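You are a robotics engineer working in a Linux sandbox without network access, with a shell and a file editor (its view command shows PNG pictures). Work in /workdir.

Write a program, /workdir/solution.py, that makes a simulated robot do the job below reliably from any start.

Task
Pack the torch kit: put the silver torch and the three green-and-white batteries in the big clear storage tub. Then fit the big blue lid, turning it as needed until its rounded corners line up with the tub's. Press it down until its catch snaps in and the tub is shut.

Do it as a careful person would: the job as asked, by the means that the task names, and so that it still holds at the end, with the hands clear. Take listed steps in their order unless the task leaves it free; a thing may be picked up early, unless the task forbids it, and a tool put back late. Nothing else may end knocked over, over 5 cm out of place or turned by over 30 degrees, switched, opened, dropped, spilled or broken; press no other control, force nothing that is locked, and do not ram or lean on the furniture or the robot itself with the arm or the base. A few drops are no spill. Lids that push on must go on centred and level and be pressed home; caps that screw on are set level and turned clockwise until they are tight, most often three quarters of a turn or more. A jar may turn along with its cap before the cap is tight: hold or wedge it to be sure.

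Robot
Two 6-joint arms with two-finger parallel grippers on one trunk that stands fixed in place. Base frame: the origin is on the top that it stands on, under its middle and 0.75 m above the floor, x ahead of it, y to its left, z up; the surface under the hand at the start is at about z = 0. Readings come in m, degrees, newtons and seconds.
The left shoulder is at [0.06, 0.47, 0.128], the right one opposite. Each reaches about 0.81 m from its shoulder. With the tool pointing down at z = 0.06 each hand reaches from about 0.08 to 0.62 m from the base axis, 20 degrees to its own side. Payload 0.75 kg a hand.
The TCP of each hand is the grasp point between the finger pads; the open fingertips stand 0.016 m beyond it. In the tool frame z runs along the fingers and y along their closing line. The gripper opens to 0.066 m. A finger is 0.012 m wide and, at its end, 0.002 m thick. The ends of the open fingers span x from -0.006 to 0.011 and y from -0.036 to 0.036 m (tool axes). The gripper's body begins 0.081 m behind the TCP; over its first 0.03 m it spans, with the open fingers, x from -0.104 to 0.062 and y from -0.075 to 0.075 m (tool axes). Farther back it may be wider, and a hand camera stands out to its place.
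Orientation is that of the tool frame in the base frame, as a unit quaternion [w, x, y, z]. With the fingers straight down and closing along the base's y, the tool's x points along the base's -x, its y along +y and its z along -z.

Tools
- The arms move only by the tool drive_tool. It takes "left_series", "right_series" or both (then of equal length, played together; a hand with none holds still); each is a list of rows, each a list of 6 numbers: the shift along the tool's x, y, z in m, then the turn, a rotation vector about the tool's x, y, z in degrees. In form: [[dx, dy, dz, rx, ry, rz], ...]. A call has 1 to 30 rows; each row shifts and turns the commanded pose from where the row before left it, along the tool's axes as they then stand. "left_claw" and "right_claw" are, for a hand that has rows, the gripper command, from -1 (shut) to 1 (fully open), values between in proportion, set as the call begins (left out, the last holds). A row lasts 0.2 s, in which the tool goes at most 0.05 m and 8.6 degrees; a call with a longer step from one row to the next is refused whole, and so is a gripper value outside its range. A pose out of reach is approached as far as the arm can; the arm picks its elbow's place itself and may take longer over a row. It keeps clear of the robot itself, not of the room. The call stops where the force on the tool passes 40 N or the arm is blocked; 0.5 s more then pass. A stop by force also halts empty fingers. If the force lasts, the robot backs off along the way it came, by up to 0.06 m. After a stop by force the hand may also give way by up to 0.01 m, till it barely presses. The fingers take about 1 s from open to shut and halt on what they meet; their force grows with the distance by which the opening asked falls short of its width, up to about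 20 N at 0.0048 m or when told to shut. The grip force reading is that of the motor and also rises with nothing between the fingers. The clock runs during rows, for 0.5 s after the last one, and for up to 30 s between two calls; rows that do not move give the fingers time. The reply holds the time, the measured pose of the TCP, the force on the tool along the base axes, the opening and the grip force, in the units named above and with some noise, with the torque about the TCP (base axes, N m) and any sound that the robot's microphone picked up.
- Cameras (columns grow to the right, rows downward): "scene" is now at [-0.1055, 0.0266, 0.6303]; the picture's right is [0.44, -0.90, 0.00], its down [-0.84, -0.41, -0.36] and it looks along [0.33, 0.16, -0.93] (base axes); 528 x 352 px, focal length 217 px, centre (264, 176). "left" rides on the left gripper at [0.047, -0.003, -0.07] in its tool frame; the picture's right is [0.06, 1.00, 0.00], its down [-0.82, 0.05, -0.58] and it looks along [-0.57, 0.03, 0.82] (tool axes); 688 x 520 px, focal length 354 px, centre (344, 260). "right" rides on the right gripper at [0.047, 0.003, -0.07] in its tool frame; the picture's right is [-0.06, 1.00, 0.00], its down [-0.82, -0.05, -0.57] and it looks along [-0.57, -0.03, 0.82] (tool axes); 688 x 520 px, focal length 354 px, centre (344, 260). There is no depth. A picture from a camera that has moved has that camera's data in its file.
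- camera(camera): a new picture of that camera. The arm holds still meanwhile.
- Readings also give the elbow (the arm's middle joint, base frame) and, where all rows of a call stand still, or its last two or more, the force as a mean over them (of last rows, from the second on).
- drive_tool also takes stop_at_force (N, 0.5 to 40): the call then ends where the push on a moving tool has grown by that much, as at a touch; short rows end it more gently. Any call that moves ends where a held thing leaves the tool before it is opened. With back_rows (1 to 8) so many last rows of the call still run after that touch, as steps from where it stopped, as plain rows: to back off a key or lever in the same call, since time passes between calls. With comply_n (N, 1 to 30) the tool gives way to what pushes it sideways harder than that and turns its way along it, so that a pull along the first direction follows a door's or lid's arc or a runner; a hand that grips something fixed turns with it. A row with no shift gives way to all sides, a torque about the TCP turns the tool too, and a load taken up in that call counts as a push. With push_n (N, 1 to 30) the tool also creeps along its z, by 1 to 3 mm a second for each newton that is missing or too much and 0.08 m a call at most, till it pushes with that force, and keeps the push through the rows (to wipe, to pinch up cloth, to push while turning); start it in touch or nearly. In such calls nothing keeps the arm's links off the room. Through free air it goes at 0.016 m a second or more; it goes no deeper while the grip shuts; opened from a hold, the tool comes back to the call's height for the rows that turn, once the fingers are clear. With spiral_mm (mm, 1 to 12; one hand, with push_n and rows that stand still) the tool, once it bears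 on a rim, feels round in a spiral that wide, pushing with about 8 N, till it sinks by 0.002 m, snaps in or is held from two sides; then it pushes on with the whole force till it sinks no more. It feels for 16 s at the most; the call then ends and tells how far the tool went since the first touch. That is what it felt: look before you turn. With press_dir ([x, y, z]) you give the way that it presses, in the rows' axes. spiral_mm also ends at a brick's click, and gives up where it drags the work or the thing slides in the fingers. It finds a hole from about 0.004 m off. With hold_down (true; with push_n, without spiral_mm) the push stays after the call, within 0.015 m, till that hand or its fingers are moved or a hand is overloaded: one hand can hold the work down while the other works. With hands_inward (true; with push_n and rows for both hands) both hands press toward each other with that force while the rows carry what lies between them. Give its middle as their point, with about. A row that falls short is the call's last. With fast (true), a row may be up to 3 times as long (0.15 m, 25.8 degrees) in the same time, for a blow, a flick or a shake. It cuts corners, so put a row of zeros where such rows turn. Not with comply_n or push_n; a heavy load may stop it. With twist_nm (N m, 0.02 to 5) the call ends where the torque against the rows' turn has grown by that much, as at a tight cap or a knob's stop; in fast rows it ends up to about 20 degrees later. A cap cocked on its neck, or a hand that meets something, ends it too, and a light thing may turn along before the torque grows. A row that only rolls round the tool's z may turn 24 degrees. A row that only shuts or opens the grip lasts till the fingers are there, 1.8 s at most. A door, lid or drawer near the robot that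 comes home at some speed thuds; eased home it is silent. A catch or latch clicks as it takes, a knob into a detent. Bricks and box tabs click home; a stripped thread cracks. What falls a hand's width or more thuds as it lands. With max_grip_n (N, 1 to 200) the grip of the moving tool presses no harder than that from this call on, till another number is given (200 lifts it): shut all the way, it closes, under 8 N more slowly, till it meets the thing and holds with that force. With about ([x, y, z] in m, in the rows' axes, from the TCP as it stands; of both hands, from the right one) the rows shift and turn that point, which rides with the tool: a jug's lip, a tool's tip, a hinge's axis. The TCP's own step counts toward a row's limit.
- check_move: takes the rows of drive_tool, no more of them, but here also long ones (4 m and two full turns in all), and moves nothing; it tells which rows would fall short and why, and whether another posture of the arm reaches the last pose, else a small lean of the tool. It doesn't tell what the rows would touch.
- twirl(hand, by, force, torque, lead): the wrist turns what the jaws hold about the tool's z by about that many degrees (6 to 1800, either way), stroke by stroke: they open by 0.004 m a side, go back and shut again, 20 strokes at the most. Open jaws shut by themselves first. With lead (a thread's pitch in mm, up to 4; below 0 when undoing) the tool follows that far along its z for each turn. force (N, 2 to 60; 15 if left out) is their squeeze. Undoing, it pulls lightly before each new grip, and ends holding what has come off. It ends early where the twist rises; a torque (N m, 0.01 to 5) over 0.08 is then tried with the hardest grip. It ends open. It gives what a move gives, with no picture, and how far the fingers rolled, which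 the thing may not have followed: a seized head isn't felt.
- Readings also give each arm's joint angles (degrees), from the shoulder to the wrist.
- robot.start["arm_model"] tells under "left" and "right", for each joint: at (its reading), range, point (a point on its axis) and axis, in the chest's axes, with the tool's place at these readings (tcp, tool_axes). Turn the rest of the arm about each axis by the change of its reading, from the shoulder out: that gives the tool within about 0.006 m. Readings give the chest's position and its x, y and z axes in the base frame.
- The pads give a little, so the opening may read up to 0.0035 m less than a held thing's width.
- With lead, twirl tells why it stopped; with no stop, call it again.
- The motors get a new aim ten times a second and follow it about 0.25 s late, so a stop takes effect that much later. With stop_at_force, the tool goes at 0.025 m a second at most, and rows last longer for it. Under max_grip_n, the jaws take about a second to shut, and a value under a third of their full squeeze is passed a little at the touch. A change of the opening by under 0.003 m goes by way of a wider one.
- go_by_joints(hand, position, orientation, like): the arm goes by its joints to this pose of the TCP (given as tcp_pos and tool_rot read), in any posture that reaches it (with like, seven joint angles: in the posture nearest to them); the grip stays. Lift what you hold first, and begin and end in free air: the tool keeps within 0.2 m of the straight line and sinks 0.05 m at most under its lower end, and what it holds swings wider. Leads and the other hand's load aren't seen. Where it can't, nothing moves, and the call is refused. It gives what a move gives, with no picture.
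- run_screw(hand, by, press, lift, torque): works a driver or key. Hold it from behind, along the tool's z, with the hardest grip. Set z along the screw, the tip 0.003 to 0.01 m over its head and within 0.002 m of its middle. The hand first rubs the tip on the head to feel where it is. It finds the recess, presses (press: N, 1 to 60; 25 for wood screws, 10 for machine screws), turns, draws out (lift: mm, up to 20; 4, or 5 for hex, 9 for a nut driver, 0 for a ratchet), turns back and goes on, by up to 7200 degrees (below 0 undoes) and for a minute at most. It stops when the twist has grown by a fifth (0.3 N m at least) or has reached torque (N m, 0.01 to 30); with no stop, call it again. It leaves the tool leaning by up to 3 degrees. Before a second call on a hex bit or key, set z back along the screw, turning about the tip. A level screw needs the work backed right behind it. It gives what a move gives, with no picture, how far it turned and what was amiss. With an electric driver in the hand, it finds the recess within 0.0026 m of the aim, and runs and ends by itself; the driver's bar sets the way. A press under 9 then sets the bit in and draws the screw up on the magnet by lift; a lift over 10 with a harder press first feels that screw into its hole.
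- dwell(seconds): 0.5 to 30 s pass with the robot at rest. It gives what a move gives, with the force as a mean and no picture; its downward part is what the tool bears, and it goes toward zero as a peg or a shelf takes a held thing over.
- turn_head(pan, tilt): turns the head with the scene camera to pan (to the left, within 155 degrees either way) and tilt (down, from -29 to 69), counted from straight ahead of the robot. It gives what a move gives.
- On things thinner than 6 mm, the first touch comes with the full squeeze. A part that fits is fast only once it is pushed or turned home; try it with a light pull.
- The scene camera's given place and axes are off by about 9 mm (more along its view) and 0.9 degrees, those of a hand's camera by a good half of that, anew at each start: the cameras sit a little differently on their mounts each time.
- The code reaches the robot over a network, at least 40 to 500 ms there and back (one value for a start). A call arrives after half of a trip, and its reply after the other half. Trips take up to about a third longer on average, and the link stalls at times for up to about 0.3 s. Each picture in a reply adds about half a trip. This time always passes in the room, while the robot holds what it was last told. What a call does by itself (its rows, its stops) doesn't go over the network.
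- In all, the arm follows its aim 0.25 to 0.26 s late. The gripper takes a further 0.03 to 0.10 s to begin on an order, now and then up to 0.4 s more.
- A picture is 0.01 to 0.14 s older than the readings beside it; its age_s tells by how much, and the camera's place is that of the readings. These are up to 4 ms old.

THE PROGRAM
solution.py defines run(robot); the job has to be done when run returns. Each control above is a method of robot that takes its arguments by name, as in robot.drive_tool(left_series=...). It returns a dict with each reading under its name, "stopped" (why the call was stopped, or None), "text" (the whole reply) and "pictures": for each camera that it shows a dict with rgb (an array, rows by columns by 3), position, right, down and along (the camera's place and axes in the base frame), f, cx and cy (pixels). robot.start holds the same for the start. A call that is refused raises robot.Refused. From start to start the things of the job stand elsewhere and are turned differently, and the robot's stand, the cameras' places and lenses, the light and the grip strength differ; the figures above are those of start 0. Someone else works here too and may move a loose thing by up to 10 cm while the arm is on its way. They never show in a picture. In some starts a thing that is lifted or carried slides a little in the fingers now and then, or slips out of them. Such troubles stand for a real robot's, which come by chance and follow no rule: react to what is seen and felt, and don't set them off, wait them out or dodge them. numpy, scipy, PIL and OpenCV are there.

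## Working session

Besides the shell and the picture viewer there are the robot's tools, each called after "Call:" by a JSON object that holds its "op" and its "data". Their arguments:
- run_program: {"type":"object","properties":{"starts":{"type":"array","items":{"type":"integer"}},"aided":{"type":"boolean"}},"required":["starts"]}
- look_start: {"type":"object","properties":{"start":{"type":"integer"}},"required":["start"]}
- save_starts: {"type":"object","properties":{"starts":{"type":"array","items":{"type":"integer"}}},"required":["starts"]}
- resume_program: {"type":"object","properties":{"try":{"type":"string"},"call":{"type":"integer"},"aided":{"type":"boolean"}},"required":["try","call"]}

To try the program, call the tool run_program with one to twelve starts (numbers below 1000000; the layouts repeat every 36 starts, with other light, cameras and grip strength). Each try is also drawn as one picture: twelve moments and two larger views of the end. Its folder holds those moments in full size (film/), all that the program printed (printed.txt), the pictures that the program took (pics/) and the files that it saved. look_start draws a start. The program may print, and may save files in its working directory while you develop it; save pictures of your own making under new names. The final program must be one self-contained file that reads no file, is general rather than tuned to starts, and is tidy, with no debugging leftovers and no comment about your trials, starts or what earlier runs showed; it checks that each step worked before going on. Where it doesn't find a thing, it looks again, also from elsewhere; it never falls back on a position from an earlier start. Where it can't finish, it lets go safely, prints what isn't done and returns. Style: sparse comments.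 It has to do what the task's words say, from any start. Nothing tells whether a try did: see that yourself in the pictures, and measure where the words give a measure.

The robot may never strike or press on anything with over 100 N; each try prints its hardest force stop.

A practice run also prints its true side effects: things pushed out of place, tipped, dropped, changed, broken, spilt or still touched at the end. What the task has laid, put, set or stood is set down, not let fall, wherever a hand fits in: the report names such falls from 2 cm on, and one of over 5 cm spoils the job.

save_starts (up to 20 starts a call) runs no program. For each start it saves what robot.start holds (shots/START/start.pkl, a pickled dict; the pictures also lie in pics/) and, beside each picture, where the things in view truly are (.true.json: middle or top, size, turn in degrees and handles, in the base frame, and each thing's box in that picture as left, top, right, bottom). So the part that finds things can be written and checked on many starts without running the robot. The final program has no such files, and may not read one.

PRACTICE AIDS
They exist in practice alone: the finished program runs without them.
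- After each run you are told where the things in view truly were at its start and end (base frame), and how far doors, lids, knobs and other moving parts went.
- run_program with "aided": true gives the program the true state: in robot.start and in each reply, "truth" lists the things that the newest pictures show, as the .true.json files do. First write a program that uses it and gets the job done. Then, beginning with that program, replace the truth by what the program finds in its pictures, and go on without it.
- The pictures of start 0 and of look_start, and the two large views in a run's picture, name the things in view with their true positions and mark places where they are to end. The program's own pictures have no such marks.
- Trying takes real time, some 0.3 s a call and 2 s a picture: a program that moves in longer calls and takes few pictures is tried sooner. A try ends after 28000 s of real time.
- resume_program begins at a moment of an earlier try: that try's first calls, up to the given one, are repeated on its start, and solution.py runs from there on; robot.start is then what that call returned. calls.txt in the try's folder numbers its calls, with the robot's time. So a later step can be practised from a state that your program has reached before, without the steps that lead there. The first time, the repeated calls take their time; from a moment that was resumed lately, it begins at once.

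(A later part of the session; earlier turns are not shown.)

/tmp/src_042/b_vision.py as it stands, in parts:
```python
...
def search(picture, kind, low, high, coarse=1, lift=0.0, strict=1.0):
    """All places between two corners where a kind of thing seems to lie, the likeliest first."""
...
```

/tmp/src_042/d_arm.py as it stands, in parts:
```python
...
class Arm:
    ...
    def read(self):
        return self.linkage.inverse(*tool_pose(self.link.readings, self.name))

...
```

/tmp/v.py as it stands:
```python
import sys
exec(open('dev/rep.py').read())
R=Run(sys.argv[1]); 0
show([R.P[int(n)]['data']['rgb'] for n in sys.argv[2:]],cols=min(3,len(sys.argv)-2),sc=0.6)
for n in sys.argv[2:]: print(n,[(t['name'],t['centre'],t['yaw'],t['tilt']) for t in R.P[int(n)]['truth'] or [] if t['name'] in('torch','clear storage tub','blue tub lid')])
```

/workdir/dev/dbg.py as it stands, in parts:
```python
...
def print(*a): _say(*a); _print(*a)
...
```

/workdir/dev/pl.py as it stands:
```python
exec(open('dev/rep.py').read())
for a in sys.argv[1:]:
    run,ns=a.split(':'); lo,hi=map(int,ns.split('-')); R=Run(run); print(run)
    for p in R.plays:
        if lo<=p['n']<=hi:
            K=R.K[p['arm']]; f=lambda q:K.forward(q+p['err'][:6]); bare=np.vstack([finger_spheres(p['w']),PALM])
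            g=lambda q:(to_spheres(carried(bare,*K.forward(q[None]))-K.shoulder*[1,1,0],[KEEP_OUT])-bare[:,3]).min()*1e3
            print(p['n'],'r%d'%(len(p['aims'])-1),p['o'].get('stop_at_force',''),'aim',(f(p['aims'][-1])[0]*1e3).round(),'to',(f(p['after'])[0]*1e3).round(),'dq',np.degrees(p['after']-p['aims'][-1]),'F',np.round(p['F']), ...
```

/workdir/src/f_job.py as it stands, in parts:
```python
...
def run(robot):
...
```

```bash
cd /workdir && python dev/pl.py 042_start35:271-286 042_start35:338-352 042_start5:228-241 042_start5:284-297| cut -c1-200; python /tmp/v.py 042_start5 194 248 305
```

```text
042_start35
271 r8 20 aim [ 57. 331.  36.] to [ 61. 322.  38.] dq [ 0.2  0.3 -1.2  1.1 -0.2  0.7] F [  4. -15.   8.] w12.9 ko 20/28 
272 r2  aim [ 55. 335.  31.] to [ 60. 324.  30.] dq [ 0.5  0.2 -0.8  1.1 -1.6  0.7] F [ 10. -27.  -0.] w13.8 ko 16/26 
273 r2  aim [ 55. 336.  32.] to [ 58. 327.  29.] dq [ 0.4  0.3 -0.4  0.7 -2.2  0.7] F [  9. -26.  -7.] w14.5 ko 14/23 
274 r2  aim [ 55. 333.  35.] to [ 58. 328.  29.] dq [ 0.4  1.4 -0.1  0.7 -2.2  0.7] F [ 10. -26.  -8.] w14.5 ko 17/23 
275 r2  aim [ 55. 328.  37.] to [ 58. 331.  30.] dq [ 0.3  1.7  0.6  0.8 -1.2  0.8] F [ 14. -15. -14.] w14.6 ko 21/19 
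276 r4 20 aim [ 57. 344.  25.] to [ 58. 331.  30.] dq [-0.3  1.9 -3.3  0.6  2.2  0.8] F [ 14. -15. -15.] w14.6 ko 8/19 
277 r11 13 aim [ 57. 347.  13.] to [ 58. 331.  30.] dq [-0.3 -1.3 -3.8  0.6  4.7  0.9] F [ 14. -16. -13.] w14.6 ko 8/19 
278 r2  aim [ 58. 331.  30.] to [ 57. 330.  44.] dq [-0.3  0.1 -2.7 -0.2  5.5 -0.3] F [ 10.   4. -10.] w12.9 ko 19/19 
279 r2  aim [ 57. 345.  47.] to [ 57. 334.  51.] dq [-0.6  1.  -2.2  0.4  0.8 -0.2] F [ 10. -18.  -2.] w12.9 ko 4/14 
280 r2  aim [ 57. 347.  44.] to [ 57. 334.  51.] dq [-0.5 -0.4 -2.1  0.4  0.8 -0.9] F [ 10. -19.  -3.] w12.9 ko 2/14 
281 r2  aim [ 57. 347.  44.] to [ 57. 334.  51.] dq [-0.5 -0.5 -2.1  0.4  0.8 -0.9] F [ 10. -19.  -1.] w12.9 ko 2/14 
282 r2  aim [ 57. 347.  44.] to [ 57. 334.  51.] dq [-0.5 -0.5 -2.1  0.4  0.8 -0.9] F [ 10. -19.   1.] w12.9 ko 2/14 
283 r30  aim [147. 334.  47.] to [134. 342.  49.] dq [-1.1 -1.6  1.4 -2.2  1.6 -1.4] F [-4. 10.  0.] w12.8 ko 34/22 
284 r1  aim [150. 334.  47.] to [146. 337.  44.] dq [-0.4  0.4  0.6 -0.2  0.1 -0.2] F [-5. 10.  1.] w12.8 ko 35/30 
285 r10  aim [144. 306.  88.] to [145. 309.  80.] dq [ 0.1  1.7  0.7  0.3 -0.7 -0. ] F [ 1.  3. -9.] w12.8 ko 61/57 
286 r8  aim [145. 310. 183.] to [144. 310. 175.] dq [ 0.2  1.9  0.5 -0.5 -0.1 -0.3] F [ 0.  0. -9.] w12.8 ko 104/98 
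042_start35
338 r7  aim [ 55. 306.  67.] to [ 55. 303.  68.] dq [ 0.3 -0.2 -0.4 -0.3 -0.1 -0.3] F [-0. -3.  3.] w13.1 ko 39/42 
339 r8 20 aim [ 56. 328.  36.] to [ 58. 320.  36.] dq [ 0.2  0.4 -1.3  0.6  0.   0.2] F [  2. -18.   8.] w13.2 ko 21/29 
340 r2  aim [ 56. 332.  31.] to [ 59. 323.  26.] dq [ 0.3  0.4 -0.8  0.6 -1.7  0.2] F [  5. -25.  -5.] w13.2 ko 18/29 
341 r2  aim [ 55. 332.  35.] to [ 59. 325.  27.] dq [ 0.7  1.8 -0.7  0.7 -1.7  0.9] F [  8. -28. -11.] w12.8 ko 18/27 
342 r2  aim [ 55. 331.  36.] to [ 59. 326.  27.] dq [ 0.7  2.  -0.6  0.7 -1.7  0.8] F [  7. -26. -11.] w12.8 ko 18/26 
343 r2  aim [ 55. 331.  36.] to [ 59. 326.  27.] dq [ 0.7  2.1 -0.6  0.7 -1.7  1. ] F [  8. -26. -10.] w12.8 ko 18/26 
344 r4 20 aim [ 56. 341.  25.] to [ 59. 329.  27.] dq [ 0.5  1.9 -3.   0.7  1.8  0.8] F [  8. -28.  -7.] w12.8 ko 12/24 
345 r10 13 aim [ 56. 344.  13.] to [ 59. 329.  27.] dq [ 0.5 -1.5 -3.2  0.7  3.8  0.8] F [  9. -27.  -8.] w12.8 ko 14/23 
346 r2  aim [ 59. 329.  27.] to [ 61. 330.  38.] dq [ 0.4 -0.  -1.4  0.3  4.2  0.6] F [  7.   1. -13.] w12.7 ko 23/19 
347 r2  aim [ 56. 342.  42.] to [ 59. 329.  45.] dq [ 0.3  0.1 -2.   0.9  0.3  0.5] F [ 10. -26.  -7.] w12.7 ko 6/18 
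348 r2  aim [ 56. 344.  38.] to [ 59. 330.  45.] dq [ 0.3 -1.6 -1.9  0.9  0.2  0.4] F [ 11. -28.  -3.] w12.7 ko 5/18 
349 r2  aim [ 56. 346.  40.] to [ 59. 330.  45.] dq [ 0.2 -1.7 -1.8  0.9 -0.4  0.4] F [  8. -27.  -3.] w12.7 ko 3/18 
350 r2  aim [ 57. 346.  40.] to [ 59. 330.  45.] dq [-0.3 -1.7 -1.8  1.  -0.5  0.4] F [ 10. -27.  -3.] w12.7 ko 3/17 
351 r30  aim [149. 331.  40.] to [ 59. 330.  45.] dq [-18.7  -4.2   2.8 -12.3   0.6 -11.9] F [  5. -22.  -3.] w12.7 ko 37/17 
042_start5
228 r30  aim [229. 298. 110.] to [227. 301. 102.] dq [-0.2  1.8  0.3  0.2  0.3 -0.3] F [ -1.  -0. -10.] w12.8 ko 124/119 
229 r30  aim [227. 327. 104.] to [227. 326. 107.] dq [-0.2  0.1 -0.7  0.   1.  -0.5] F [ 0. -2.  7.] w12.8 ko 97/98 
230 r24  aim [205. 370.  68.] to [207. 369.  69.] dq [-0.1  0.4 -0.5  0.1  0.2  0. ] F [ 2. -3.  6.] w12.8 ko 51/54 
231 r8 20 aim [186. 384.  38.] to [188. 383.  39.] dq [ 0.   0.2 -0.5  0.   0.2  0.3] F [ 2. -2.  6.] w12.8 ko 29/31 
232 r2  aim [183. 387.  33.] to [185. 386.  34.] dq [-0.   0.1 -0.4  0.2  0.2  0.4] F [ 1. -3.  8.] w12.8 ko 25/27 
233 r4 20 aim [175. 393.  28.] to [175. 392.  25.] dq [-0.1  1.9 -0.6  0.   0.2 -0.2] F [ 8. -8. -4.] w12.8 ko 16/17 
234 r5 13 aim [174. 395.  16.] to [175. 393.  22.] dq [-0.4 -1.1 -0.8 -0.1  1.6 -0.4] F [ 5. -2. -2.] w12.8 ko 15/16 row 4 (left hand): 
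235 r3 26 aim [173. 395.  16.] to [176. 393.  21.] dq [-0.2 -0.6 -0.7  0.2  1.2  0.1] F [ 1. -3. 14.] w12.8 ko 14/17 
236 r2  aim [176. 393.  21.] to [175. 393.  21.] dq [-0.   0.  -0.   0.   0.2 -0. ] F [-2.  2. -2.] w12.8 ko 17/17 
237 r15  aim [208. 426.  26.] to [203. 428.  24.] dq [-0.3  0.6  0.4 -0.1  0.4 -0.1] F [-4.  1. -5.] w12.8 ko 26/21 
238 r9  aim [227. 408.  63.] to [223. 411.  58.] dq [-0.1  1.1  0.7  0.1 -0.3 -0.1] F [  1.   2. -12.] w12.8 ko 53/48 
239 r27  aim [229. 316.  86.] to [232. 314.  89.] dq [-0.4  0.3 -1.   0.4  0.3 -0.1] F [ 0. -1.  7.] w12.8 ko 92/96 
240 r14 20 aim [224. 312.  23.] to [224. 312.  25.] dq [-0.3 -0.4 -0.2  0.2  0.3 -0.9] F [ 3. -1.  8.] w12.8 ko 52/54 
241 r6 13 aim [225. 314.  14.] to [224. 311.  21.] dq [-0.6 -1.3 -0.6  0.3  1.6 -1. ] F [-0.  1.  1.] w12.8 ko 48/52 row 6 (left hand): 
042_start5
284 r8 20 aim [185. 387.  36.] to [185. 385.  36.] dq [-0.3  0.4 -0.5 -0.1  0.4  0.2] F [ 2. -3.  6.] w12.8 ko 26/27 
285 r2  aim [181. 389.  31.] to [182. 388.  30.] dq [-0.2  0.3 -0.2  0.   0.  -0.4] F [ 4. -2.  6.] w12.8 ko 23/24 
286 r3 20 aim [174. 396.  25.] to [174. 396.  22.] dq [-0.1  1.7 -0.4  0.   0.2 -0.2] F [ 7. -7. -3.] w12.8 ko 15/16 
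287 r5 13 aim [171. 395.  13.] to [174. 396.  20.] dq [ 0.4 -1.1 -0.6  0.4  1.8  0.4] F [ 3. -3.  1.] w12.8 ko 17/16 row 3 (left hand): 
288 r3 26 aim [171. 396.  15.] to [174. 396.  18.] dq [ 0.2 -0.6 -0.4  0.3  0.7  0.4] F [ 4. -1. 13.] w12.8 ko 16/17 
289 r3 13 aim [172. 394.  13.] to [173. 396.  16.] dq [ 0.2 -0.5 -0.1  0.3  0.8  0.1] F [-1.  1.  4.] w12.8 ko 18/17 row 3 (left hand): 
290 r2 26 aim [177. 393.  14.] to [173. 396.  16.] dq [ 0.1 -0.6  0.6  0.   0.8 -0.1] F [-4.  4. 16.] w12.8 ko 22/17 
291 r2  aim [173. 396.  16.] to [173. 396.  16.] dq [ 0.1  0.1 -0.1 -0.1  0.1  0.3] F [ 4. -3.  9.] w12.8 ko 17/17 
292 r15  aim [205. 430.  19.] to [199. 431.  17.] dq [ 0.2  0.1  0.8 -0.7 -0.3  0.3] F [-11.   4.   3.] w12.8 ko 30/25 
293 r10  aim [227. 408.  60.] to [223. 412.  51.] dq [ 0.   1.9  0.7  0.3 -0.7  0.2] F [ -0.   1. -11.] w12.8 ko 51/47 
294 r10  aim [223. 412. 179.] to [223. 412. 171.] dq [-0.   2.   0.6  0.1 -0.3  0.2] F [ -1.  -1. -10.] w12.8 ko 93/88 
295 r30  aim [147. 313. 121.] to [144. 315. 117.] dq [0.1 1.6 0.3 0.2 0.4 0.4] F [ 0. -0. -8.] w12.8 ko 61/57 
296 r11  aim [249. 336.  94.] to [245. 337.  87.] dq [-0.2  1.8  0.   0.3  0.5 -0.1] F [-1. -1. -8.] w12.8 ko 76/73 
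297 r14 20 aim [234. 321.  22.] to [238. 322.  24.] dq [-0.1 -0.2 -0.7  0.7  0.1 -0.9] F [2. 1. 8.] w12.8 ko 33/37 
194 [('torch', [0.239, 0.054, 0.026], 126.0, 0), ('clear storage tub', [0.236, 0.058, 0.054], -91.0, 0), ('blue tub lid', [0.24, -0.228, 0.007], -90.0, 0)]
248 [('torch', [0.239, 0.054, 0.026], 126.0, 0), ('clear storage tub', [0.236, 0.058, 0.054], -91.0, 0), ('blue tub lid', [0.24, -0.228, 0.007], -90.0, 0)]
305 [('torch', [0.239, 0.054, 0.026], 126.0, 0), ('clear storage tub', [0.236, 0.058, 0.054], -91.0, 0), ('blue tub lid', [0.24, -0.228, 0.007], -90.0, 0)]
```

View /tmp/a.png

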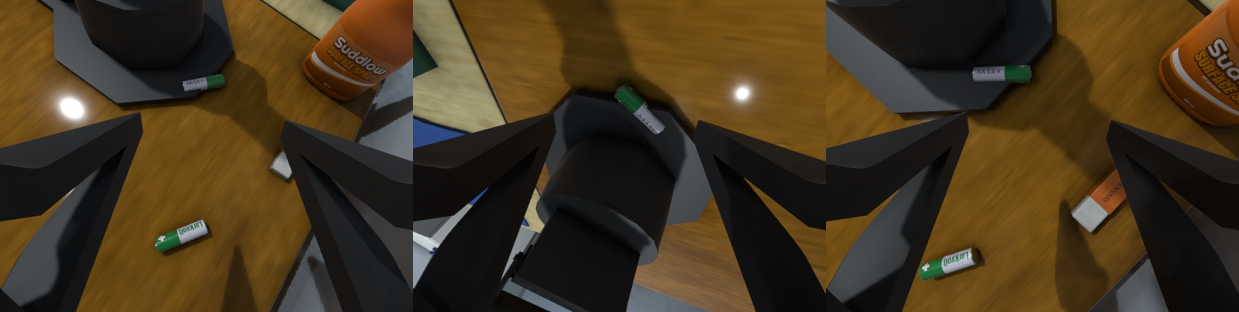

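```bash
cd /workdir && cat > /tmp/sh.py <<'EOF'
import glob,re
for f in sorted(glob.glob('runs/0[234]*/log.txt')):
    L=open(f).read().split('\n'); run=f.split('/')[1]
    if int(run[:3])<27: continue
    sees=[(i,re.search(r'battery at \[ *(-?\d+)\. +(-?\d+)',l)) for i,l in enumerate(L) if ' see ' in l and 'battery' in l]
    sees=[(i,int(m[1]),int(m[2])) for i,m in sees if m]
    cr=[s for s in sees if ((s[1]-60)**2+(s[2]-470)**2)**.5<165]
    for i,l in enumerate(L):
        kind=None
        if 'dragged' in l:
            kind='drag'; d=[x for x in L[:i] if 'drag?' in x][-1:]; d=d[0][18:75] if d else ''
        elif ' laid ' in l:
            prev=[x for x in L[:i] if 'shove (' in x or ' grip ' in x]
            if prev and 'shove (' in prev[-1]: kind='shove'; d=prev[-1].split("', '")[1].replace('array','')[5:100]+' '+re.search(r'F (.*)',l)[1]
        if kind:
            b=[s for s in cr if s[0]<i][-1:]; a=[s for s in cr if s[0]>i and b and abs(s[1]-b[0][1])+abs(s[2]-b[0][2])<90][:1]
            print(run,kind,b and b[0][1:],'->',a and a[0][1:],d)
EOF
python /tmp/sh.py; for r in 033_start5 034_start5; do echo $r; grep -v "swung\|misfit" runs/$r/log.txt | cut -c1-150 | sed -n 10,50p | grep "see\|grip\|took\|Setback\|dragged"; done
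```

```text
028_start11 shove (147, 386) -> (100, 347) elbow 124 c1.8 lean 19 roll 18', ([201., 385.,  20.]), ([-42., -50.,   0.])) [4.3, 0.1, 2.1]
028_start11 shove (103, 347) -> (69, 325) elbow 123 c1.1 lean 22 roll 18', ([158., 343.,  20.]), ([-38., -25.,   0.])) [-2.4, 1.8, 0.0]
028_start13 shove (156, 426) -> (133, 372) elbow 124 c3.3 lean 21 roll 0', ([204., 449.,  17.]), ([-14., -84.,   0.])) [0.5, -2.7, -0.4]
028_start13 shove (135, 374) -> (158, 368) elbow 127 c0.6 lean 14 roll 0', ([ 99., 331.,  17.]), ([ 44., -11.,   0.])) [1.8, 1.0, -0.2]
028_start25 shove (149, 410) -> (137, 375) elbow 123 c2.7 lean 27 roll 18', ([202., 427.,  20.]), ([ -9., -64.,   0.])) [0.6, -2.5, 0.6]
028_start25 shove (136, 375) -> (117, 365) elbow 127 c0.7 lean 7 roll 0', ([186., 354.,  17.]), ([-34., -30.,   0.])) [-1.6, 2.6, 0.4]
028_start35 shove (155, 420) -> (149, 384) elbow 123 c2.4 lean 27 roll 18', ([200., 447.,  20.]), ([  2., -65.,   0.])) [-6.6, 3.5, 8.1]
028_start35 shove (148, 385) -> (133, 366) elbow 122 c0.5 lean 14 roll 0', ([204., 378.,  17.]), ([-19., -41.,   0.])) [-1.5, -0.8, 0.6]
028_start4 shove (-4, 389) -> (-41, 398) elbow 117 c3.1 lean 35 roll 0', ([ 22., 333.,  17.]), ([-105.,   -9.,    0.])) [1.5, 0.3, 1.0]
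028_start4 shove (-43, 396) -> (-45, 397) elbow 125 c1.0 lean 7 roll 0', ([-92., 370.,  17.]), ([ 77., -72.,   0.])) [-0.3, 0.3, 0.1]
028_start5 shove (143, 341) -> (115, 372) elbow 126 c2.8 lean 22 roll 18', ([ 58., 327.,  20.]), ([ 59., -27.,   0.])) [-2.1, 0.6, 3.4]
028_start5 shove (143, 337) -> (137, 388) elbow 128 c0.8 lean 7 roll 0', ([110., 316.,  17.]), ([82., 21.,  0.])) [0.2, -1.1, 0.4]
029_start30 shove (115, 356) -> (152, 369) elbow 124 c0.4 lean 14 roll 0', ([ 86., 313.,  17.]), ([43., 13.,  0.])) [-2.3, 0.2, -1.2]
033_start0 drag (160, 465) -> (184, 479)  ('left elbow 120 c7.6 lean 35 roll 8', 0.032)
033_start1 shove (45, 390) -> (69, 395) elbow 127 c10.8 lean 18 roll 12', ([  9., 343.,  19.]), ([32., -4.,  0.])) [2.0, 2.6, 2.6]
033_start1 shove (45, 390) -> (69, 395) elbow 127 c10.8 lean 18 roll 12', ([  9., 343.,  19.]), ([32., -4.,  0.])) [-1.5, -0.5, 9.0]
033_start35 shove (84, 384) -> (114, 394) elbow 128 c2.7 lean 14 roll 0', ([ 67., 330.,  17.]), ([65.,  1.,  0.])) [1.5, 1.0, -3.3]
033_start35 shove (84, 384) -> (114, 394) elbow 128 c2.7 lean 14 roll 0', ([ 67., 330.,  17.]), ([65.,  1.,  0.])) [3.1, -2.3, 6.9]
033_start35 shove (112, 395) -> (81, 386) elbow 127 c4.6 lean 14 roll 0', ([159., 355.,  17.]), ([-57., -31.,   0.])) [2.2, -7.1, -2.6]
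033_start35 shove (112, 395) -> (81, 386) elbow 127 c4.6 lean 14 roll 0', ([159., 355.,  17.]), ([-57., -31.,   0.])) [3.0, -1.0, 2.4]
033_start35 drag (80, 387) -> (85, 392)  ('left elbow 118 c7.5 lean 42 roll 8', 0.032)
033_start35 shove (157, 421) -> (152, 384) elbow 123 c2.5 lean 24 roll 12', ([203., 449.,  19.]), ([  1., -65.,   0.])) [2.9, -0.7, 0.8]
033_start35 shove (157, 421) -> (152, 384) elbow 123 c2.5 lean 24 roll 12', ([203., 449.,  19.]), ([  1., -65.,   0.])) [-0.7, 8.7, 6.8]
033_start35 shove (85, 391) -> (109, 400) elbow 129 c4.8 lean 14 roll 0', ([ 69., 333.,  17.]), ([65.,  1.,  0.])) [1.1, 2.3, 0.8]
033_start35 shove (85, 391) -> (109, 400) elbow 129 c4.8 lean 14 roll 0', ([ 69., 333.,  17.]), ([65.,  1.,  0.])) [0.5, -2.8, 0.3]
033_start35 shove (109, 399) -> (82, 390) elbow 127 c3.6 lean 14 roll 0', ([158., 360.,  17.]), ([-52., -40.,   0.])) [4.9, -4.9, 0.9]
033_start35 shove (109, 399) -> (82, 390) elbow 127 c3.6 lean 14 roll 0', ([158., 360.,  17.]), ([-52., -40.,   0.])) [-0.8, -0.4, -1.8]
033_start35 shove (82, 392) -> (111, 400) elbow 126 c4.7 lean 21 roll 0', ([ 64., 337.,  17.]), ([65., -1.,  0.])) [-1.4, 1.5, 3.8]
033_start35 shove (82, 392) -> (111, 400) elbow 126 c4.7 lean 21 roll 0', ([ 64., 337.,  17.]), ([65., -1.,  0.])) [-2.1, 5.8, 3.6]
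033_start35 shove (109, 400) -> (93, 392) elbow 123 c3.4 lean 21 roll 0', ([163., 365.,  17.]), ([-47., -44.,   0.])) [-0.3, -1.8, 1.5]
033_start35 shove (109, 400) -> (93, 392) elbow 123 c3.4 lean 21 roll 0', ([163., 365.,  17.]), ([-47., -44.,   0.])) [-2.7, 4.1, 5.1]
033_start35 drag (93, 392) -> (104, 361)  ('left elbow 119 c6.6 lean 41 roll 24', 0.032)
033_start5 shove (144, 337) -> (110, 373) elbow 126 c2.5 lean 27 roll 24', ([ 63., 333.,  21.]), ([ 61., -22.,   0.])) [-0.8, 0.3, -2.4]
033_start5 shove (144, 337) -> (110, 373) elbow 126 c2.5 lean 27 roll 24', ([ 63., 333.,  21.]), ([ 61., -22.,   0.])) [-3.0, 5.3, 1.8]
033_start5 drag (159, 449) -> (167, 445)  ('left elbow 123 c6.5 lean 31 roll 24', 0.036)
033_start5 shove (142, 341) -> (72, 359) elbow 129 c1.0 lean 7 roll 0', ([142., 329.,  17.]), ([-43., -12.,   0.])) [-3.8, 5.2, -1.9]
033_start5 shove (142, 341) -> (72, 359) elbow 129 c1.0 lean 7 roll 0', ([142., 329.,  17.]), ([-43., -12.,   0.])) [0.3, -1.4, 1.3]
033_start5 shove (142, 340) -> (141, 341) elbow 126 c3.2 lean 18 roll 12', ([183., 390.,  19.]), ([41., 50.,  0.])) [-2.2, -1.3, 6.5]
033_start5 shove (142, 340) -> (141, 341) elbow 126 c3.2 lean 18 roll 12', ([183., 390.,  19.]), ([41., 50.,  0.])) [1.5, -1.2, 4.0]
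033_start5 shove (140, 341) -> (140, 343) elbow 125 c1.8 lean 18 roll 12', ([202., 426.,  19.]), ([14., 29.,  0.])) [1.7, 0.1, 3.2]
033_start5 shove (140, 341) -> (140, 343) elbow 125 c1.8 lean 18 roll 12', ([202., 426.,  19.]), ([14., 29.,  0.])) [0.0, -5.9, 10.6]
033_start5 shove (140, 343) -> (144, 344) elbow 125 c3.6 lean 27 roll 24', ([213., 448.,  21.]), ([14., 29.,  0.])) [4.5, -6.6, 4.3]
033_start5 shove (140, 343) -> (144, 344) elbow 125 c3.6 lean 27 roll 24', ([213., 448.,  21.]), ([14., 29.,  0.])) [0.1, -2.4, 5.7]
034_start1 shove (44, 390) -> (4, 384) elbow 124 c7.7 lean 30 roll 12', ([ 92., 356.,  19.]), ([-60., -25.,   0.])) [-1.7, 0.9, 4.8]
034_start1 drag (4, 385) -> (-14, 359)  ('left elbow 119 c6.9 lean 38 roll 16', 0.036)
034_start35 drag (85, 385) -> (90, 353)  ('left elbow 117 c5.3 lean 42 roll 8', 0.032)
034_start35 shove (158, 421) -> (150, 385) elbow 123 c2.9 lean 31 roll 24', ([203., 446.,  21.]), ([  2., -65.,   0.])) [-1.5, 3.1, 3.2]
034_start5 drag (159, 449) -> (159, 450) ('left elbow 123 c6.3 lean 31 roll 24', 0.036)
034_start5 drag (158, 449) -> (151, 454)  ('left elbow 123 c6.5 lean 31 roll 24', 0.036)
041_start35 drag (84, 384) -> (77, 397)  ('left elbow 120 c5.1 lean 38 roll 16', 0.032)
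041_start35 shove (159, 422) -> (150, 386) elbow 123 c2.1 lean 24 roll 12', ([205., 448.,  19.]), ([  1., -65.,   0.])) [5.5, -1.6, 5.2]
041_start35 drag (75, 396) -> (78, 396)  ('left elbow 110 c13.1 lean 59 roll 24', 0.032)
041_start35 drag (76, 396) -> (78, 396)  ('left elbow 110 c13.2 lean 59 roll 24', 0.032)
041_start35 drag (77, 397) -> (78, 396)  ('left elbow 110 c13.5 lean 59 roll 24', 0.032)
041_start35 drag (76, 396) -> (78, 397)  ('left elbow 110 c13.2 lean 59 roll 24', 0.032)
042_start1 shove (45, 390) -> (-42, 388) elbow 124 c5.2 lean 30 roll 12', ([ 81., 348.,  19.]), ([-89., -13.,   0.])) [0.1, 0.5, 5.5]
042_start1 shove (-42, 388) -> [] elbow 121 c0.5 lean 27 roll 0', ([ -9., 344.,  17.]), ([-64.,  12.,   0.])) [-3.5, -3.5, 2.6]
042_start13 shove (157, 427) -> [] elbow 120 c1.8 lean 27 roll 0', ([206., 449.,  17.]), ([-36., -82.,   0.])) [-2.3, -0.6, 7.3]
042_start25 shove (153, 410) -> (148, 375) elbow 123 c1.2 lean 24 roll 12', ([201., 438.,  19.]), ([  9., -64.,   0.])) [-1.3, 1.6, 5.6]
042_start35 shove (158, 422) -> (151, 384) elbow 123 c2.5 lean 24 roll 12', ([204., 449.,  19.]), ([  1., -65.,   0.])) [4.7, -4.5, 9.1]
042_start35 shove (83, 384) -> (82, 385) elbow 124 c3.7 lean 27 roll 0', ([ 57., 345.,  17.]), ([90., -7.,  0.])) [9.6, 4.3, -9.9]
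042_start35 shove (83, 384) -> (83, 385) elbow 117 c2.9 lean 42 roll 0', ([ 57., 342.,  16.]), ([90., -7.,  0.])) [6.7, 1.0, -12.8]
042_start35 shove (83, 384) -> (83, 385) elbow 120 c3.0 lean 35 roll 0', ([ 57., 343.,  17.]), ([90.,  7.,  0.])) [13.1, -9.4, -13.3]
042_start35 drag (82, 384) -> (86, 348)  ('left elbow 121 c5.6 lean 38 roll 16', 0.032)
042_start4 shove (-4, 386) -> (-25, 388) elbow 117 c1.5 lean 35 roll 0', ([ 23., 334.,  17.]), ([-45.,  -4.,   0.])) [-2.8, -4.4, 6.9]
042_start5 shove (142, 337) -> (122, 373) elbow 126 c2.5 lean 27 roll 24', ([ 59., 333.,  21.]), ([ 59., -27.,   0.])) [4.4, 2.6, 11.7]
042_start5 shove (160, 448) -> (157, 451) elbow 125 c5.1 lean 24 roll 12', ([175., 393.,  19.]), ([28., 35.,  0.])) [-2.0, 2.4, -1.7]
042_start5 shove (156, 451) -> (150, 460) elbow 119 c5.5 lean 35 roll 0', ([173., 395.,  17.]), ([29., 34.,  0.])) [4.2, -3.0, 9.0]
033_start5
[ 240 #89]  see l battery at [ 95. 376.   7.] err [-1.4  1.7  0. ] yaw 0.7 sc 0.77 el 50
[ 252 #96]  grip left elbow 123 c4.0 lean 29 roll 8 w 0.014 0.036 place left elbow 76 c0.8 lean 20 roll 6 [209.9  37.5  29.4]
[ 265 #100]  see l battery at [ 95. 375.   7.] err [-1.4  1.3  0. ] yaw 0.1 sc 0.75 el 41
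[ 283 #110] Setback: stopped in row 1 (left hand): the force on the tool passed its limit at 42 N (the readings are from after the stop); the commande
[ 292 #116]  see l battery at [ 94. 379.   7.] err [-0.6  0.6  0. ] yaw 0.8 sc 0.74 el 51
[ 316 #125]  see l battery at [143. 337.   7.] err [-2.3 -0.4  0. ] yaw 1.4 sc 0.79 el 58
[ 320 #128]  see l battery at [ 94. 378.   7.] err [-1.4  0.1  0. ] yaw 0.3 sc 0.74 el 54
[ 340 #135]  see l battery at [144. 337.   7.] err [-1.4 -0.1  0. ] yaw 2.0 sc 0.79 el 55
[ 361 #146]  took w 0.0128 from-plan [-1.  -0.2  1.9] battery at [144. 327.  58.] err [-1.6 -1.   1.5] yaw -0.8 sc 0.79
[ 408 #169]  see l battery at [160. 449.   7.] err [0.1 0.2 0. ] yaw 0.5 sc 0.68 el 58
[ 438 #179]  see l battery at [159. 449.   7.] err [-0.7  0.1  0. ] yaw -1.8 sc 0.63 el 58
[ 447 #184]  see l battery at [159. 449.   7.] err [-0.8 -0.4  0. ] yaw -2.3 sc 0.61 el 45
[ 474 #197]  dragged
[ 479 #200]  see l battery at [110. 373.   7.] err [-1.6  0.4  0. ] yaw -1.7 sc 0.73 el 54
[ 501 #209]  see l battery at [143. 340.   7.] err [0.4 0.2 0. ] yaw 3.1 sc 0.79 el 56
[ 508 #212]  see l battery at [111. 374.   7.] err [-1.4  1.2  0. ] yaw -0.9 sc 0.81 el 80
[ 523 #219]  see l battery at [142. 341.   7.] err [-0.8  0.7  0. ] yaw 1.6 sc 0.79 el 84
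[ 544 #230]  took w 0.0126 from-plan [0.5 2.7 0.5] battery at [142. 335.  57.] err [-1.6  3.3 -0.1] yaw 0.4 sc 0.79
[ 587 #252]  see l battery at [ 72. 359.   7.] err [-1.1  0.8  0. ] yaw 0.0 sc 0.83 el 83
[ 593 #255]  grip left elbow 125 c1.3 lean 24 roll 12 w 0.014 0.032 place left elbow 67 c1.1 lean 10 roll 2 [195.7  28.8  30.4]
[ 599 #258]  see l battery at [ 72. 359.   7.] err [-0.5  0.8  0. ] yaw 0.3 sc 0.83 el 74
[ 621 #270]  took w 0.0126 from-plan [ 0.5  1.7 -0.8] battery at [ 69. 336.  58.] err [-2.3  2.4  2. ] yaw 5.7 sc 0.83
034_start5
[ 231 #87]  see l battery at [159. 451.   7.] err [-1.   1.6  0. ] yaw -3.2 sc 0.67 el 53
[ 249 #92]  see l battery at [160. 449.   7.] err [-0.2  0.1  0. ] yaw -1.5 sc 0.62 el 57
[ 259 #97]  see l battery at [159. 449.   7.] err [-1.4 -0.5  0. ] yaw -0.8 sc 0.61 el 45
[ 283 #108]  dragged
[ 287 #111]  see l battery at [ 94. 374.   7.] err [-1.8  0.2  0. ] yaw -0.2 sc 0.71 el 51
[ 293 #118]  grip left elbow 119 c2.9 lean 35 roll 8 w 0.014 0.032 place left elbow 59 c2.0 lean 22 roll 7 [269.1  96.   34.2]
[ 305 #121]  see l battery at [ 95. 376.   7.] err [-1.4  1.6  0. ] yaw 0.7 sc 0.76 el 66
[ 328 #133]  took w 0.0126 from-plan [-0.1  3.4 -1. ] battery at [ 91. 347.  57.] err [-0.3  5.2  5.4] yaw -4.1 sc 0.71
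[ 363 #147]  see l battery at [159. 450.   7.] err [-1.  1.  0.] yaw -3.2 sc 0.67 el 58
[ 379 #152]  see l battery at [159. 449.   7.] err [-0.6  0.4  0. ] yaw -2.5 sc 0.60 el 51
[ 389 #157]  see l battery at [158. 449.   7.] err [-1.6 -0.2  0. ] yaw -1.4 sc 0.60 el 44
[ 413 #168]  dragged
[ 417 #171]  see l battery at [151. 454.   7.] err [-3.1  0.9  0. ] yaw 0.6 sc 0.54 el 42
[ 428 #174]  see l battery at [144. 336.   7.] err [-1.2 -0.7  0. ] yaw 4.3 sc 0.80 el 55
[ 433 #176]  grip left elbow 129 c0.2 lean 9 roll 6 w 0.014 0.032 place left elbow 126 c0.1 lean 7 roll 0 [228.2 292.7  17.9]
[ 440 #179]  see l battery at [143. 337.   7.] err [-2.2  0.4  0. ] yaw 2.6 sc 0.79 el 78
[ 461 #190]  took w 0.0127 from-plan [-0.6  0.4 -0. ] battery at [148. 335.  58.] err [-2.1  0.9  0.3] yaw 0.8 sc 0.80
[ 493 #205]  see l battery at [153. 453.   7.] err [-0.7 -0.2  0. ] yaw -1.6 sc 0.55 el 58
[ 493 #205] Setback: no way to move the battery
[ 508 #211]  see l battery at [153. 453.   7.] err [-0.6 -0.3  0. ] yaw -0.1 sc 0.54 el 59
[ 508 #211] Setback: no way to move the battery
[ 525 #217]  see l battery at [153. 452.   7.] err [-1.2 -0.8  0. ] yaw -0.1 sc 0.55 el 57
```

```bash
cd /workdir; ls; wc -l src/*.py; ls runs | tail -20; diff /tmp/src_041/e_plan.py src/e_plan.py
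```

```text
dev
mk.sh
pics
runs
shots
solution.py
src
start0
  165 src/a_geom.py
  459 src/b_vision.py
  162 src/c_room.py
  315 src/d_arm.py
  196 src/e_plan.py
  748 src/f_job.py
 2045 total
037_start32
038_start28
039_start28
040_start28
041_start10
041_start28
041_start29
041_start31
041_start33
041_start34
041_start35
041_start5
042_start1
042_start10
042_start13
042_start18
042_start25
042_start35
042_start4
042_start5
99c99
<     """Ways to push a battery away from the base with the side of a held one: end on, or hooked behind one end."""
---
>     """Ways to push a battery from the base with a held one: end on, broadside on, or hooked behind one end."""
102c102
<         [-1, 1], [-1, 1], rad([-10, 5, 20, 35, 50, 90]), rad([-10, 0, 14]), [0.016, 0.012, 0.008, 0.005],
---
>         [-1, 1], [-1, 1], rad([-10, 0, 5, 20, 35, 50, 90]), rad([-10, 0, 14]), [0.029, 0.016, 0.012, 0.008, 0.005],
104c104,105
<     sense, outward, end_on = end * side, yaw_of(battery.r) + np.pi * (end < 0), skew > rad(80)
---
>     sense, outward = end * side, yaw_of(battery.r) + np.pi * (end < 0)
>     end_on, broadside = skew > rad(80), overlap > BATTERY.half_length
117,121c118,124
<     # Pushed end on, a battery slides along its axis; pushed from the side, it swings round its far end.
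<     way = np.linspace(0, np.minimum(length - 0.008, np.where(end_on, overlap / (np.abs(veer) + 0.01), 0.057)), 6)
<     far_end = 2 * battery.p - pushed_end + way[..., None] * np.where(end_on[:, None], -heading(outward), 0.15 * ahead)
<     points = far_end + np.array([0.005, 0.025, 0.045])[:, None, None, None] * heading(
<         outward - sense * np.where(end_on, 0, way / 0.06))
---
>     # Pushed end on, a battery slides along its axis; broadside on, it rolls; hooked, it swings round its far end.
>     most = np.select([end_on, broadside], [overlap / (np.abs(veer) + 0.01), length], 0.057)
>     way = np.linspace(0, np.minimum(length - 0.008, most), 6)
>     drift = np.select([end_on[:, None], broadside[:, None]], [-heading(outward), ahead], 0.15 * ahead)
>     axis = heading(outward - sense * np.where(end_on | broadside, 0, way / 0.06))
>     points = (2 * battery.p - pushed_end + way[..., None] * drift
>               + np.array([0.005, 0.025, 0.045])[:, None, None, None] * axis)
126c129
<     cost = (6 * length + 150 * (overlap.max() - overlap) + 6 * spin ** 2 + 5 * ramp(freedom[-1], 0.1, 0.04) ** 2
---
>     cost = (6 * length + 150 * np.maximum(0.016 - overlap, 0) + 6 * spin ** 2 + 5 * ramp(freedom[-1], 0.1, 0.04) ** 2
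129,130c132,134
<     apt = ((to_base.min((0, 1)) > min(to_base[:, 0].min() - 0.004, 0.003)) & (angle > rad(89))
<            & (freedom[-1] > freedom[0] + 0.008) & (end_on | (overlap > 0.006)))
---
>     unjammed = to_base.min((0, 1)) > min(to_base[:, 0].min() - 0.004, 0.003)
>     apt = (unjammed & (angle > rad(89)) & (freedom[-1] > freedom[0] + 0.008) & (end_on | (overlap > 0.006))
>            & (broadside == (skew == 0)))
```

```bash
cd /workdir; cat src/e_plan.py
```

```text
# ---------------------------------------------------------------- grips and places

LID_CARRY = 0.165


@dataclass
class Style:
    """A kind of grip. Its offsets are along the thing, and its twists turn the jaws from straight across it."""
    width: float
    opening: float
    offsets: tuple
    rolls: tuple
    twists: tuple = (0,)
    cost: float = 0.0


STYLES = {TORCH: [Style(0.0294, 0.054, (-0.015, -0.028), range(-35, 36, 7))],
          BATTERY: [Style(0.014, 0.032, (0, -0.009, 0.009, -0.018, 0.018), range(-24, 25, 6)),
                    Style(0.05, OPEN, (0,), (0,), (90,), 0.6),
                    Style(0.014, 0.032, (-0.013, 0.013, -0.018, 0.018), range(-24, 25, 8), (-25, 25), 1.5),
                    Style(0.014, 0.036, (-0.013, 0.013, -0.018, 0.018), range(-24, 25, 8), (-40, 40), 2.0)]}
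BY_ONE_END = [Style(0.014, 0.032, (-0.015, 0.015), (0,))]


@dataclass
class Grip:
    station: Station
    thing: Thing
    load: Thing
    width: float
    opening: float

    def __post_init__(self):
        self.seen = replace(self.thing)

    def following(self, thing):
        """The same grip on the thing where it is now seen, and how far that moves the hand."""
        twist = wrap(yaw_of(thing.r) - yaw_of(self.seen.r), min(thing.kind.period, np.pi))
        p, r = thing.p + turn("z", twist) @ (self.station.p - self.seen.p), turn("z", twist) @ self.station.r
        moved = norm(p - self.station.p) + 0.02 * abs(twist)
        return replace(self, station=replace(self.station, p=p, r=r), thing=thing), moved


def reach_down(r, opening):
    """How far the lowest corner of the fingertips lies below the TCP."""
    return np.abs(r[..., 2, :]) @ [0.006, opening / 2 + 0.002, TIP]


def grazing(r):
    """How flatly the hand's camera looks along the table, from 0 to 1."""
    return ramp(r[..., 2, 0], -0.3, -0.7)


def grips(arm, thing, styles, stroke=0.0):
    """Ways to take a lying torch or battery with the fingertips down on the table. Skewed jaws swing it round."""
    found = []
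    for style in styles:
        if any(grip.station.cost < style.cost - 0.5 for grip in found):
            break
        flip, roll, pitch = grid([0, np.pi], rad(style.rolls), rad(np.arange(-56, 57, 7)))
        for twist, offset in product(rad(style.twists), style.offsets):
            swung = turn("z", wrap(twist, np.pi / 2)) @ thing.r
            held = replace(thing, p=thing.p + 0.75 * offset * (thing.r - swung)[:, 0], r=swung)
            r = attitude(yaw_of(thing.r) + twist + flip, roll, pitch)
            depth = (thing.kind.height - reach_down(r, style.width + 0.007)) / -r[:, 2, 2]
            p = held.p + offset * swung[:, 0] + depth[:, None] * r[..., 2]
            cost = (style.cost + 3.5 * roll ** 2 + 0.7 * pitch ** 2 + 20 * (roll * pitch) ** 2 + grazing(r)
                    + 60 * (abs(offset) - abs(style.offsets[0])))
            for station in arm.stations(p, r, -0.075 * r[..., 2], cost, style.opening, None, [thing], 40, stroke):
                found.append(Grip(station, thing, relative(held, station.p, station.r), style.width, style.opening))
    return found


def places(grip, centre, span, lifts, toward=None, ignore=(), run=0.0):
    """Ways to lay a held torch or battery down within a span of a point, or as near to another arm as may be.

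    With a run, the hand comes in from that far along its own x."""
    arm, load, count = grip.station.arm, grip.load, 12000
    tilt = rad(35) * (load.kind is BATTERY and grip.width < 0.03)
    x, y, yaw, tilt, spin = arm.rng.uniform(-1, 1, (5, count)) * [[span], [span], [np.pi], [tilt], [rad(60)]]
    tilt[::2] = 0
    r = turn("z", yaw) @ turn("y", tilt) @ turn("x", spin) @ load.r.T
    sag = load.kind.height + load.kind.half_length * np.abs(np.sin(tilt))
    height = np.maximum(sag, reach_down(r, grip.width) + r[:, 2] @ load.p)
    p = centre + np.column_stack([x, y, height]) - r @ load.p
    cost = 2 * (1 + r[:, 2, 2]) + 3 * r[:, 2, 1] ** 2 + 120 * (height - load.kind.height)
    if toward:
        way = (p - toward.linkage.shoulder)[:, :2]
        cost += 3 + 15 * np.maximum(norm(way) - 0.48, 0) + np.sin(yaw - np.arctan2(way[:, 1], way[:, 0])) ** 2
    lift = arm.rng.choice(lifts, count)
    cost += 15 * (max(lifts) - lift)
    lead = lift[:, None] * (UP - arm.rng.uniform(0, 1, (count, 1)) * r[..., 2] * [1, 1, 0]) + run * heading(yaw_of(r))
    return arm.stations(p, r, lead, cost, min(grip.width + 0.012, OPEN), load, [grip.thing, *ignore], keep=60)


def shoves(grip, battery):
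    """Ways to push a battery from the base with a held one: end on, broadside on, or hooked behind one end."""
    arm, load = grip.station.arm, grip.load
    end, side, skew, veer, overlap, spin, length = grid(
        [-1, 1], [-1, 1], rad([-10, 0, 5, 20, 35, 50, 90]), rad([-10, 0, 14]), [0.029, 0.016, 0.012, 0.008, 0.005],
        rad([0, -12, 12, -24, 24]), [0.032, 0.045, 0.065, 0.09])
    sense, outward = end * side, yaw_of(battery.r) + np.pi * (end < 0)
    end_on, broadside = skew > rad(80), overlap > BATTERY.half_length
    pointing, angle = outward + sense * (np.pi - skew), np.pi / 2 + skew - veer
    pushed_end, ahead = battery.p + BATTERY.half_length * heading(outward), heading(outward - sense * angle)
    reach = overlap + BATTERY.half_width * np.where(end_on, -1, np.sin(skew))
    run_up = (np.minimum(overlap + 0.002, 0.015) + BATTERY.half_width * np.cos(skew)
              + overlap * np.maximum(-np.sin(skew), 0))
    middle = (pushed_end + (reach - BATTERY.half_length)[:, None] * heading(pointing)
              - run_up[:, None] * heading(pointing + sense * np.pi / 2))
    free_end = yaw_of(grip.thing.r) + np.pi * (load.p @ load.r[:, 0] < 0)
    r = turn("z", pointing) @ turn("x", spin) @ turn("z", -free_end) @ grip.station.r
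    p = middle - r @ load.p
    p[:, 2] = reach_down(r, grip.width + 0.007)

    # Pushed end on, a battery slides along its axis; broadside on, it rolls; hooked, it swings round its far end.
    most = np.select([end_on, broadside], [overlap / (np.abs(veer) + 0.01), length], 0.057)
    way = np.linspace(0, np.minimum(length - 0.008, most), 6)
    drift = np.select([end_on[:, None], broadside[:, None]], [-heading(outward), ahead], 0.15 * ahead)
    axis = heading(outward - sense * np.where(end_on | broadside, 0, way / 0.06))
    points = (2 * battery.p - pushed_end + way[..., None] * drift
              + np.array([0.005, 0.025, 0.045])[:, None, None, None] * axis)
    to_base = to_spheres(points, [arm.base])
    freedom = to_base[1] + to_base.max(0)
    beside, above = (arm.room.distances(points[:, -1] + z * UP, arm, [battery, grip.thing])[..., [0, 1, 3]].min((0, 2))
                     for z in (0, 0.12))
    cost = (6 * length + 150 * np.maximum(0.016 - overlap, 0) + 6 * spin ** 2 + 5 * ramp(freedom[-1], 0.1, 0.04) ** 2
            + 3 * ramp(beside, 0.03, 0.005) ** 2 + 3 * ramp(above, 0.08, 0.02) ** 2
            + 2 * np.abs(angle - np.where(end_on, np.pi, rad(105))))
    unjammed = to_base.min((0, 1)) > min(to_base[:, 0].min() - 0.004, 0.003)
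    apt = (unjammed & (angle > rad(89)) & (freedom[-1] > freedom[0] + 0.008) & (end_on | (overlap > 0.006))
           & (broadside == (skew == 0)))
    lead, stroke = 0.05 * UP - 0.04 * heading(pointing), length[:, None] * ahead
    stub = replace(load, kind=replace(BATTERY, half_length=0.019))  # Its tip may come right up to the base.
    return arm.stations(p[apt], r[apt], lead[apt], cost[apt], grip.width, stub, [battery, grip.thing], 90, stroke[apt])


def hooks(arm, tub, distance):
    """Ways to draw the tub toward the robot by some distance, with shut fingers low against the inside of its wall."""
    yaw, lean = grid(rad(np.arange(0, 360, 20)), rad([15, 22]))
    r = turn("y", lean) @ attitude(yaw)
    p = tub.p + [0.019 - 0.107 / girth(*tub.r[0, :2]), 0, 0.06] - TIP * r[..., 2]
    stations = arm.stations(p, r, 0.075 * UP, lean + 3 * arm.radius(p), 0.0)
    return [replace(station, stroke=np.array([-0.014 - distance, 0, 0])) for station in stations]


def leeway(arm, lid):
    """The sideways shift after which the lid can rise without brushing the arm's base, the wall or the tub."""
    shifts = np.column_stack(grid(*2 * [np.arange(-0.036, 0.037, 0.003)], 0))
    rim = ring(*LID_RINGS[1], 72) @ lid.r.T + lid.p + shifts[:, None]
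    gaps = np.min([arm.room.distances(rim + z * UP, arm, [lid]).min((1, 2)) for z in (0.02, 0.05, 0.09)], 0)
    return shifts[np.argmax(np.minimum(gaps, 0.016) - 0.08 * norm(shifts))] * (lid.p[2] < 0.02)


def pinches(arm, lid):
    """Ways to take the lid by the middle of a side, leaning as its rim does so that it hangs level."""
    side, flip, pitch = grid(np.arange(4) * np.pi / 2, [-1, 1], rad(np.arange(-35, 36, 7)))
    r = lid.r @ attitude(side - flip * np.pi / 2, flip * rad(12), pitch)
    p = lid.p + LID_RIM * heading(side) @ lid.r.T - 0.014 * r[..., 2]
    p[:, 2] = (lid.p + (LID_RIM * heading(side) + 0.004 * UP) @ lid.r.T)[:, 2] + reach_down(r, -0.004)
    cost = 3 * np.abs(rad(28) - np.abs(pitch)) + 20 * np.maximum(arm.radius(p) - 0.5, 0)
    stations = arm.stations(p, r, 0.05 * UP, cost, 0.035, ignore=[lid], stroke=leeway(arm, lid))
    return [Grip(station, lid, relative(lid, station.p, station.r), 0.017, 0.035) for station in stations]


def over(tub, lid, height):
    """The lid squarely above the tub, turned the least that lines its corners up."""
    return Thing(LID, tub.p + height * tub.r[:, 2], squared(tub.r, lid.r))


def misfit(tub, lid, height):
    """How far the lid's rim is from its place above the tub: sideways, and up or down."""
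    off = relative(lid, over(tub, lid, height).p, over(tub, lid, height).r)
    twist = rotvec(off.r)
    return norm(off.p[:2]) + 0.03 * abs(twist[2]), abs(off.p[2]) + 0.12 * norm(twist[:2])


def seats(grip, tub):
    """Ways to hold the lid on the tub, one for each quarter turn."""
    arm, lid = grip.station.arm, grip.thing
    quarters = turn("z", yaw_of(tub.r) + np.arange(4) * np.pi / 2)
    r = quarters @ grip.load.r.T
    p = tub.p + LID_SEAT * UP - r @ grip.load.p
    cost = 0.4 * np.abs(wrap(yaw_of(quarters) - yaw_of(lid.r))) + 4 * np.maximum(arm.radius(p) - 0.4, 0)
    return arm.stations(p, r, (LID_CARRY - LID_SEAT) * UP, cost, grip.opening, ignore=[lid, tub])


def presses(arm, lid, tub, spot):
    """Ways to press straight down on a spot of the lid with shut fingers."""
    yaw, pitch = grid(rad(np.arange(0, 360, 20)), rad([0, -10, 10, -20, 20]))
    r = attitude(yaw, 0 * yaw, pitch)
    p = spot + TIP * (UP * -r[:, 2, 2:] - r[..., 2] * [1, 1, 0])
    cost = 8 * pitch ** 2 + 3 * arm.radius(spot)
    return arm.stations(p, r, 0.04 * UP, cost, 0.0, ignore=[lid, tub])
```

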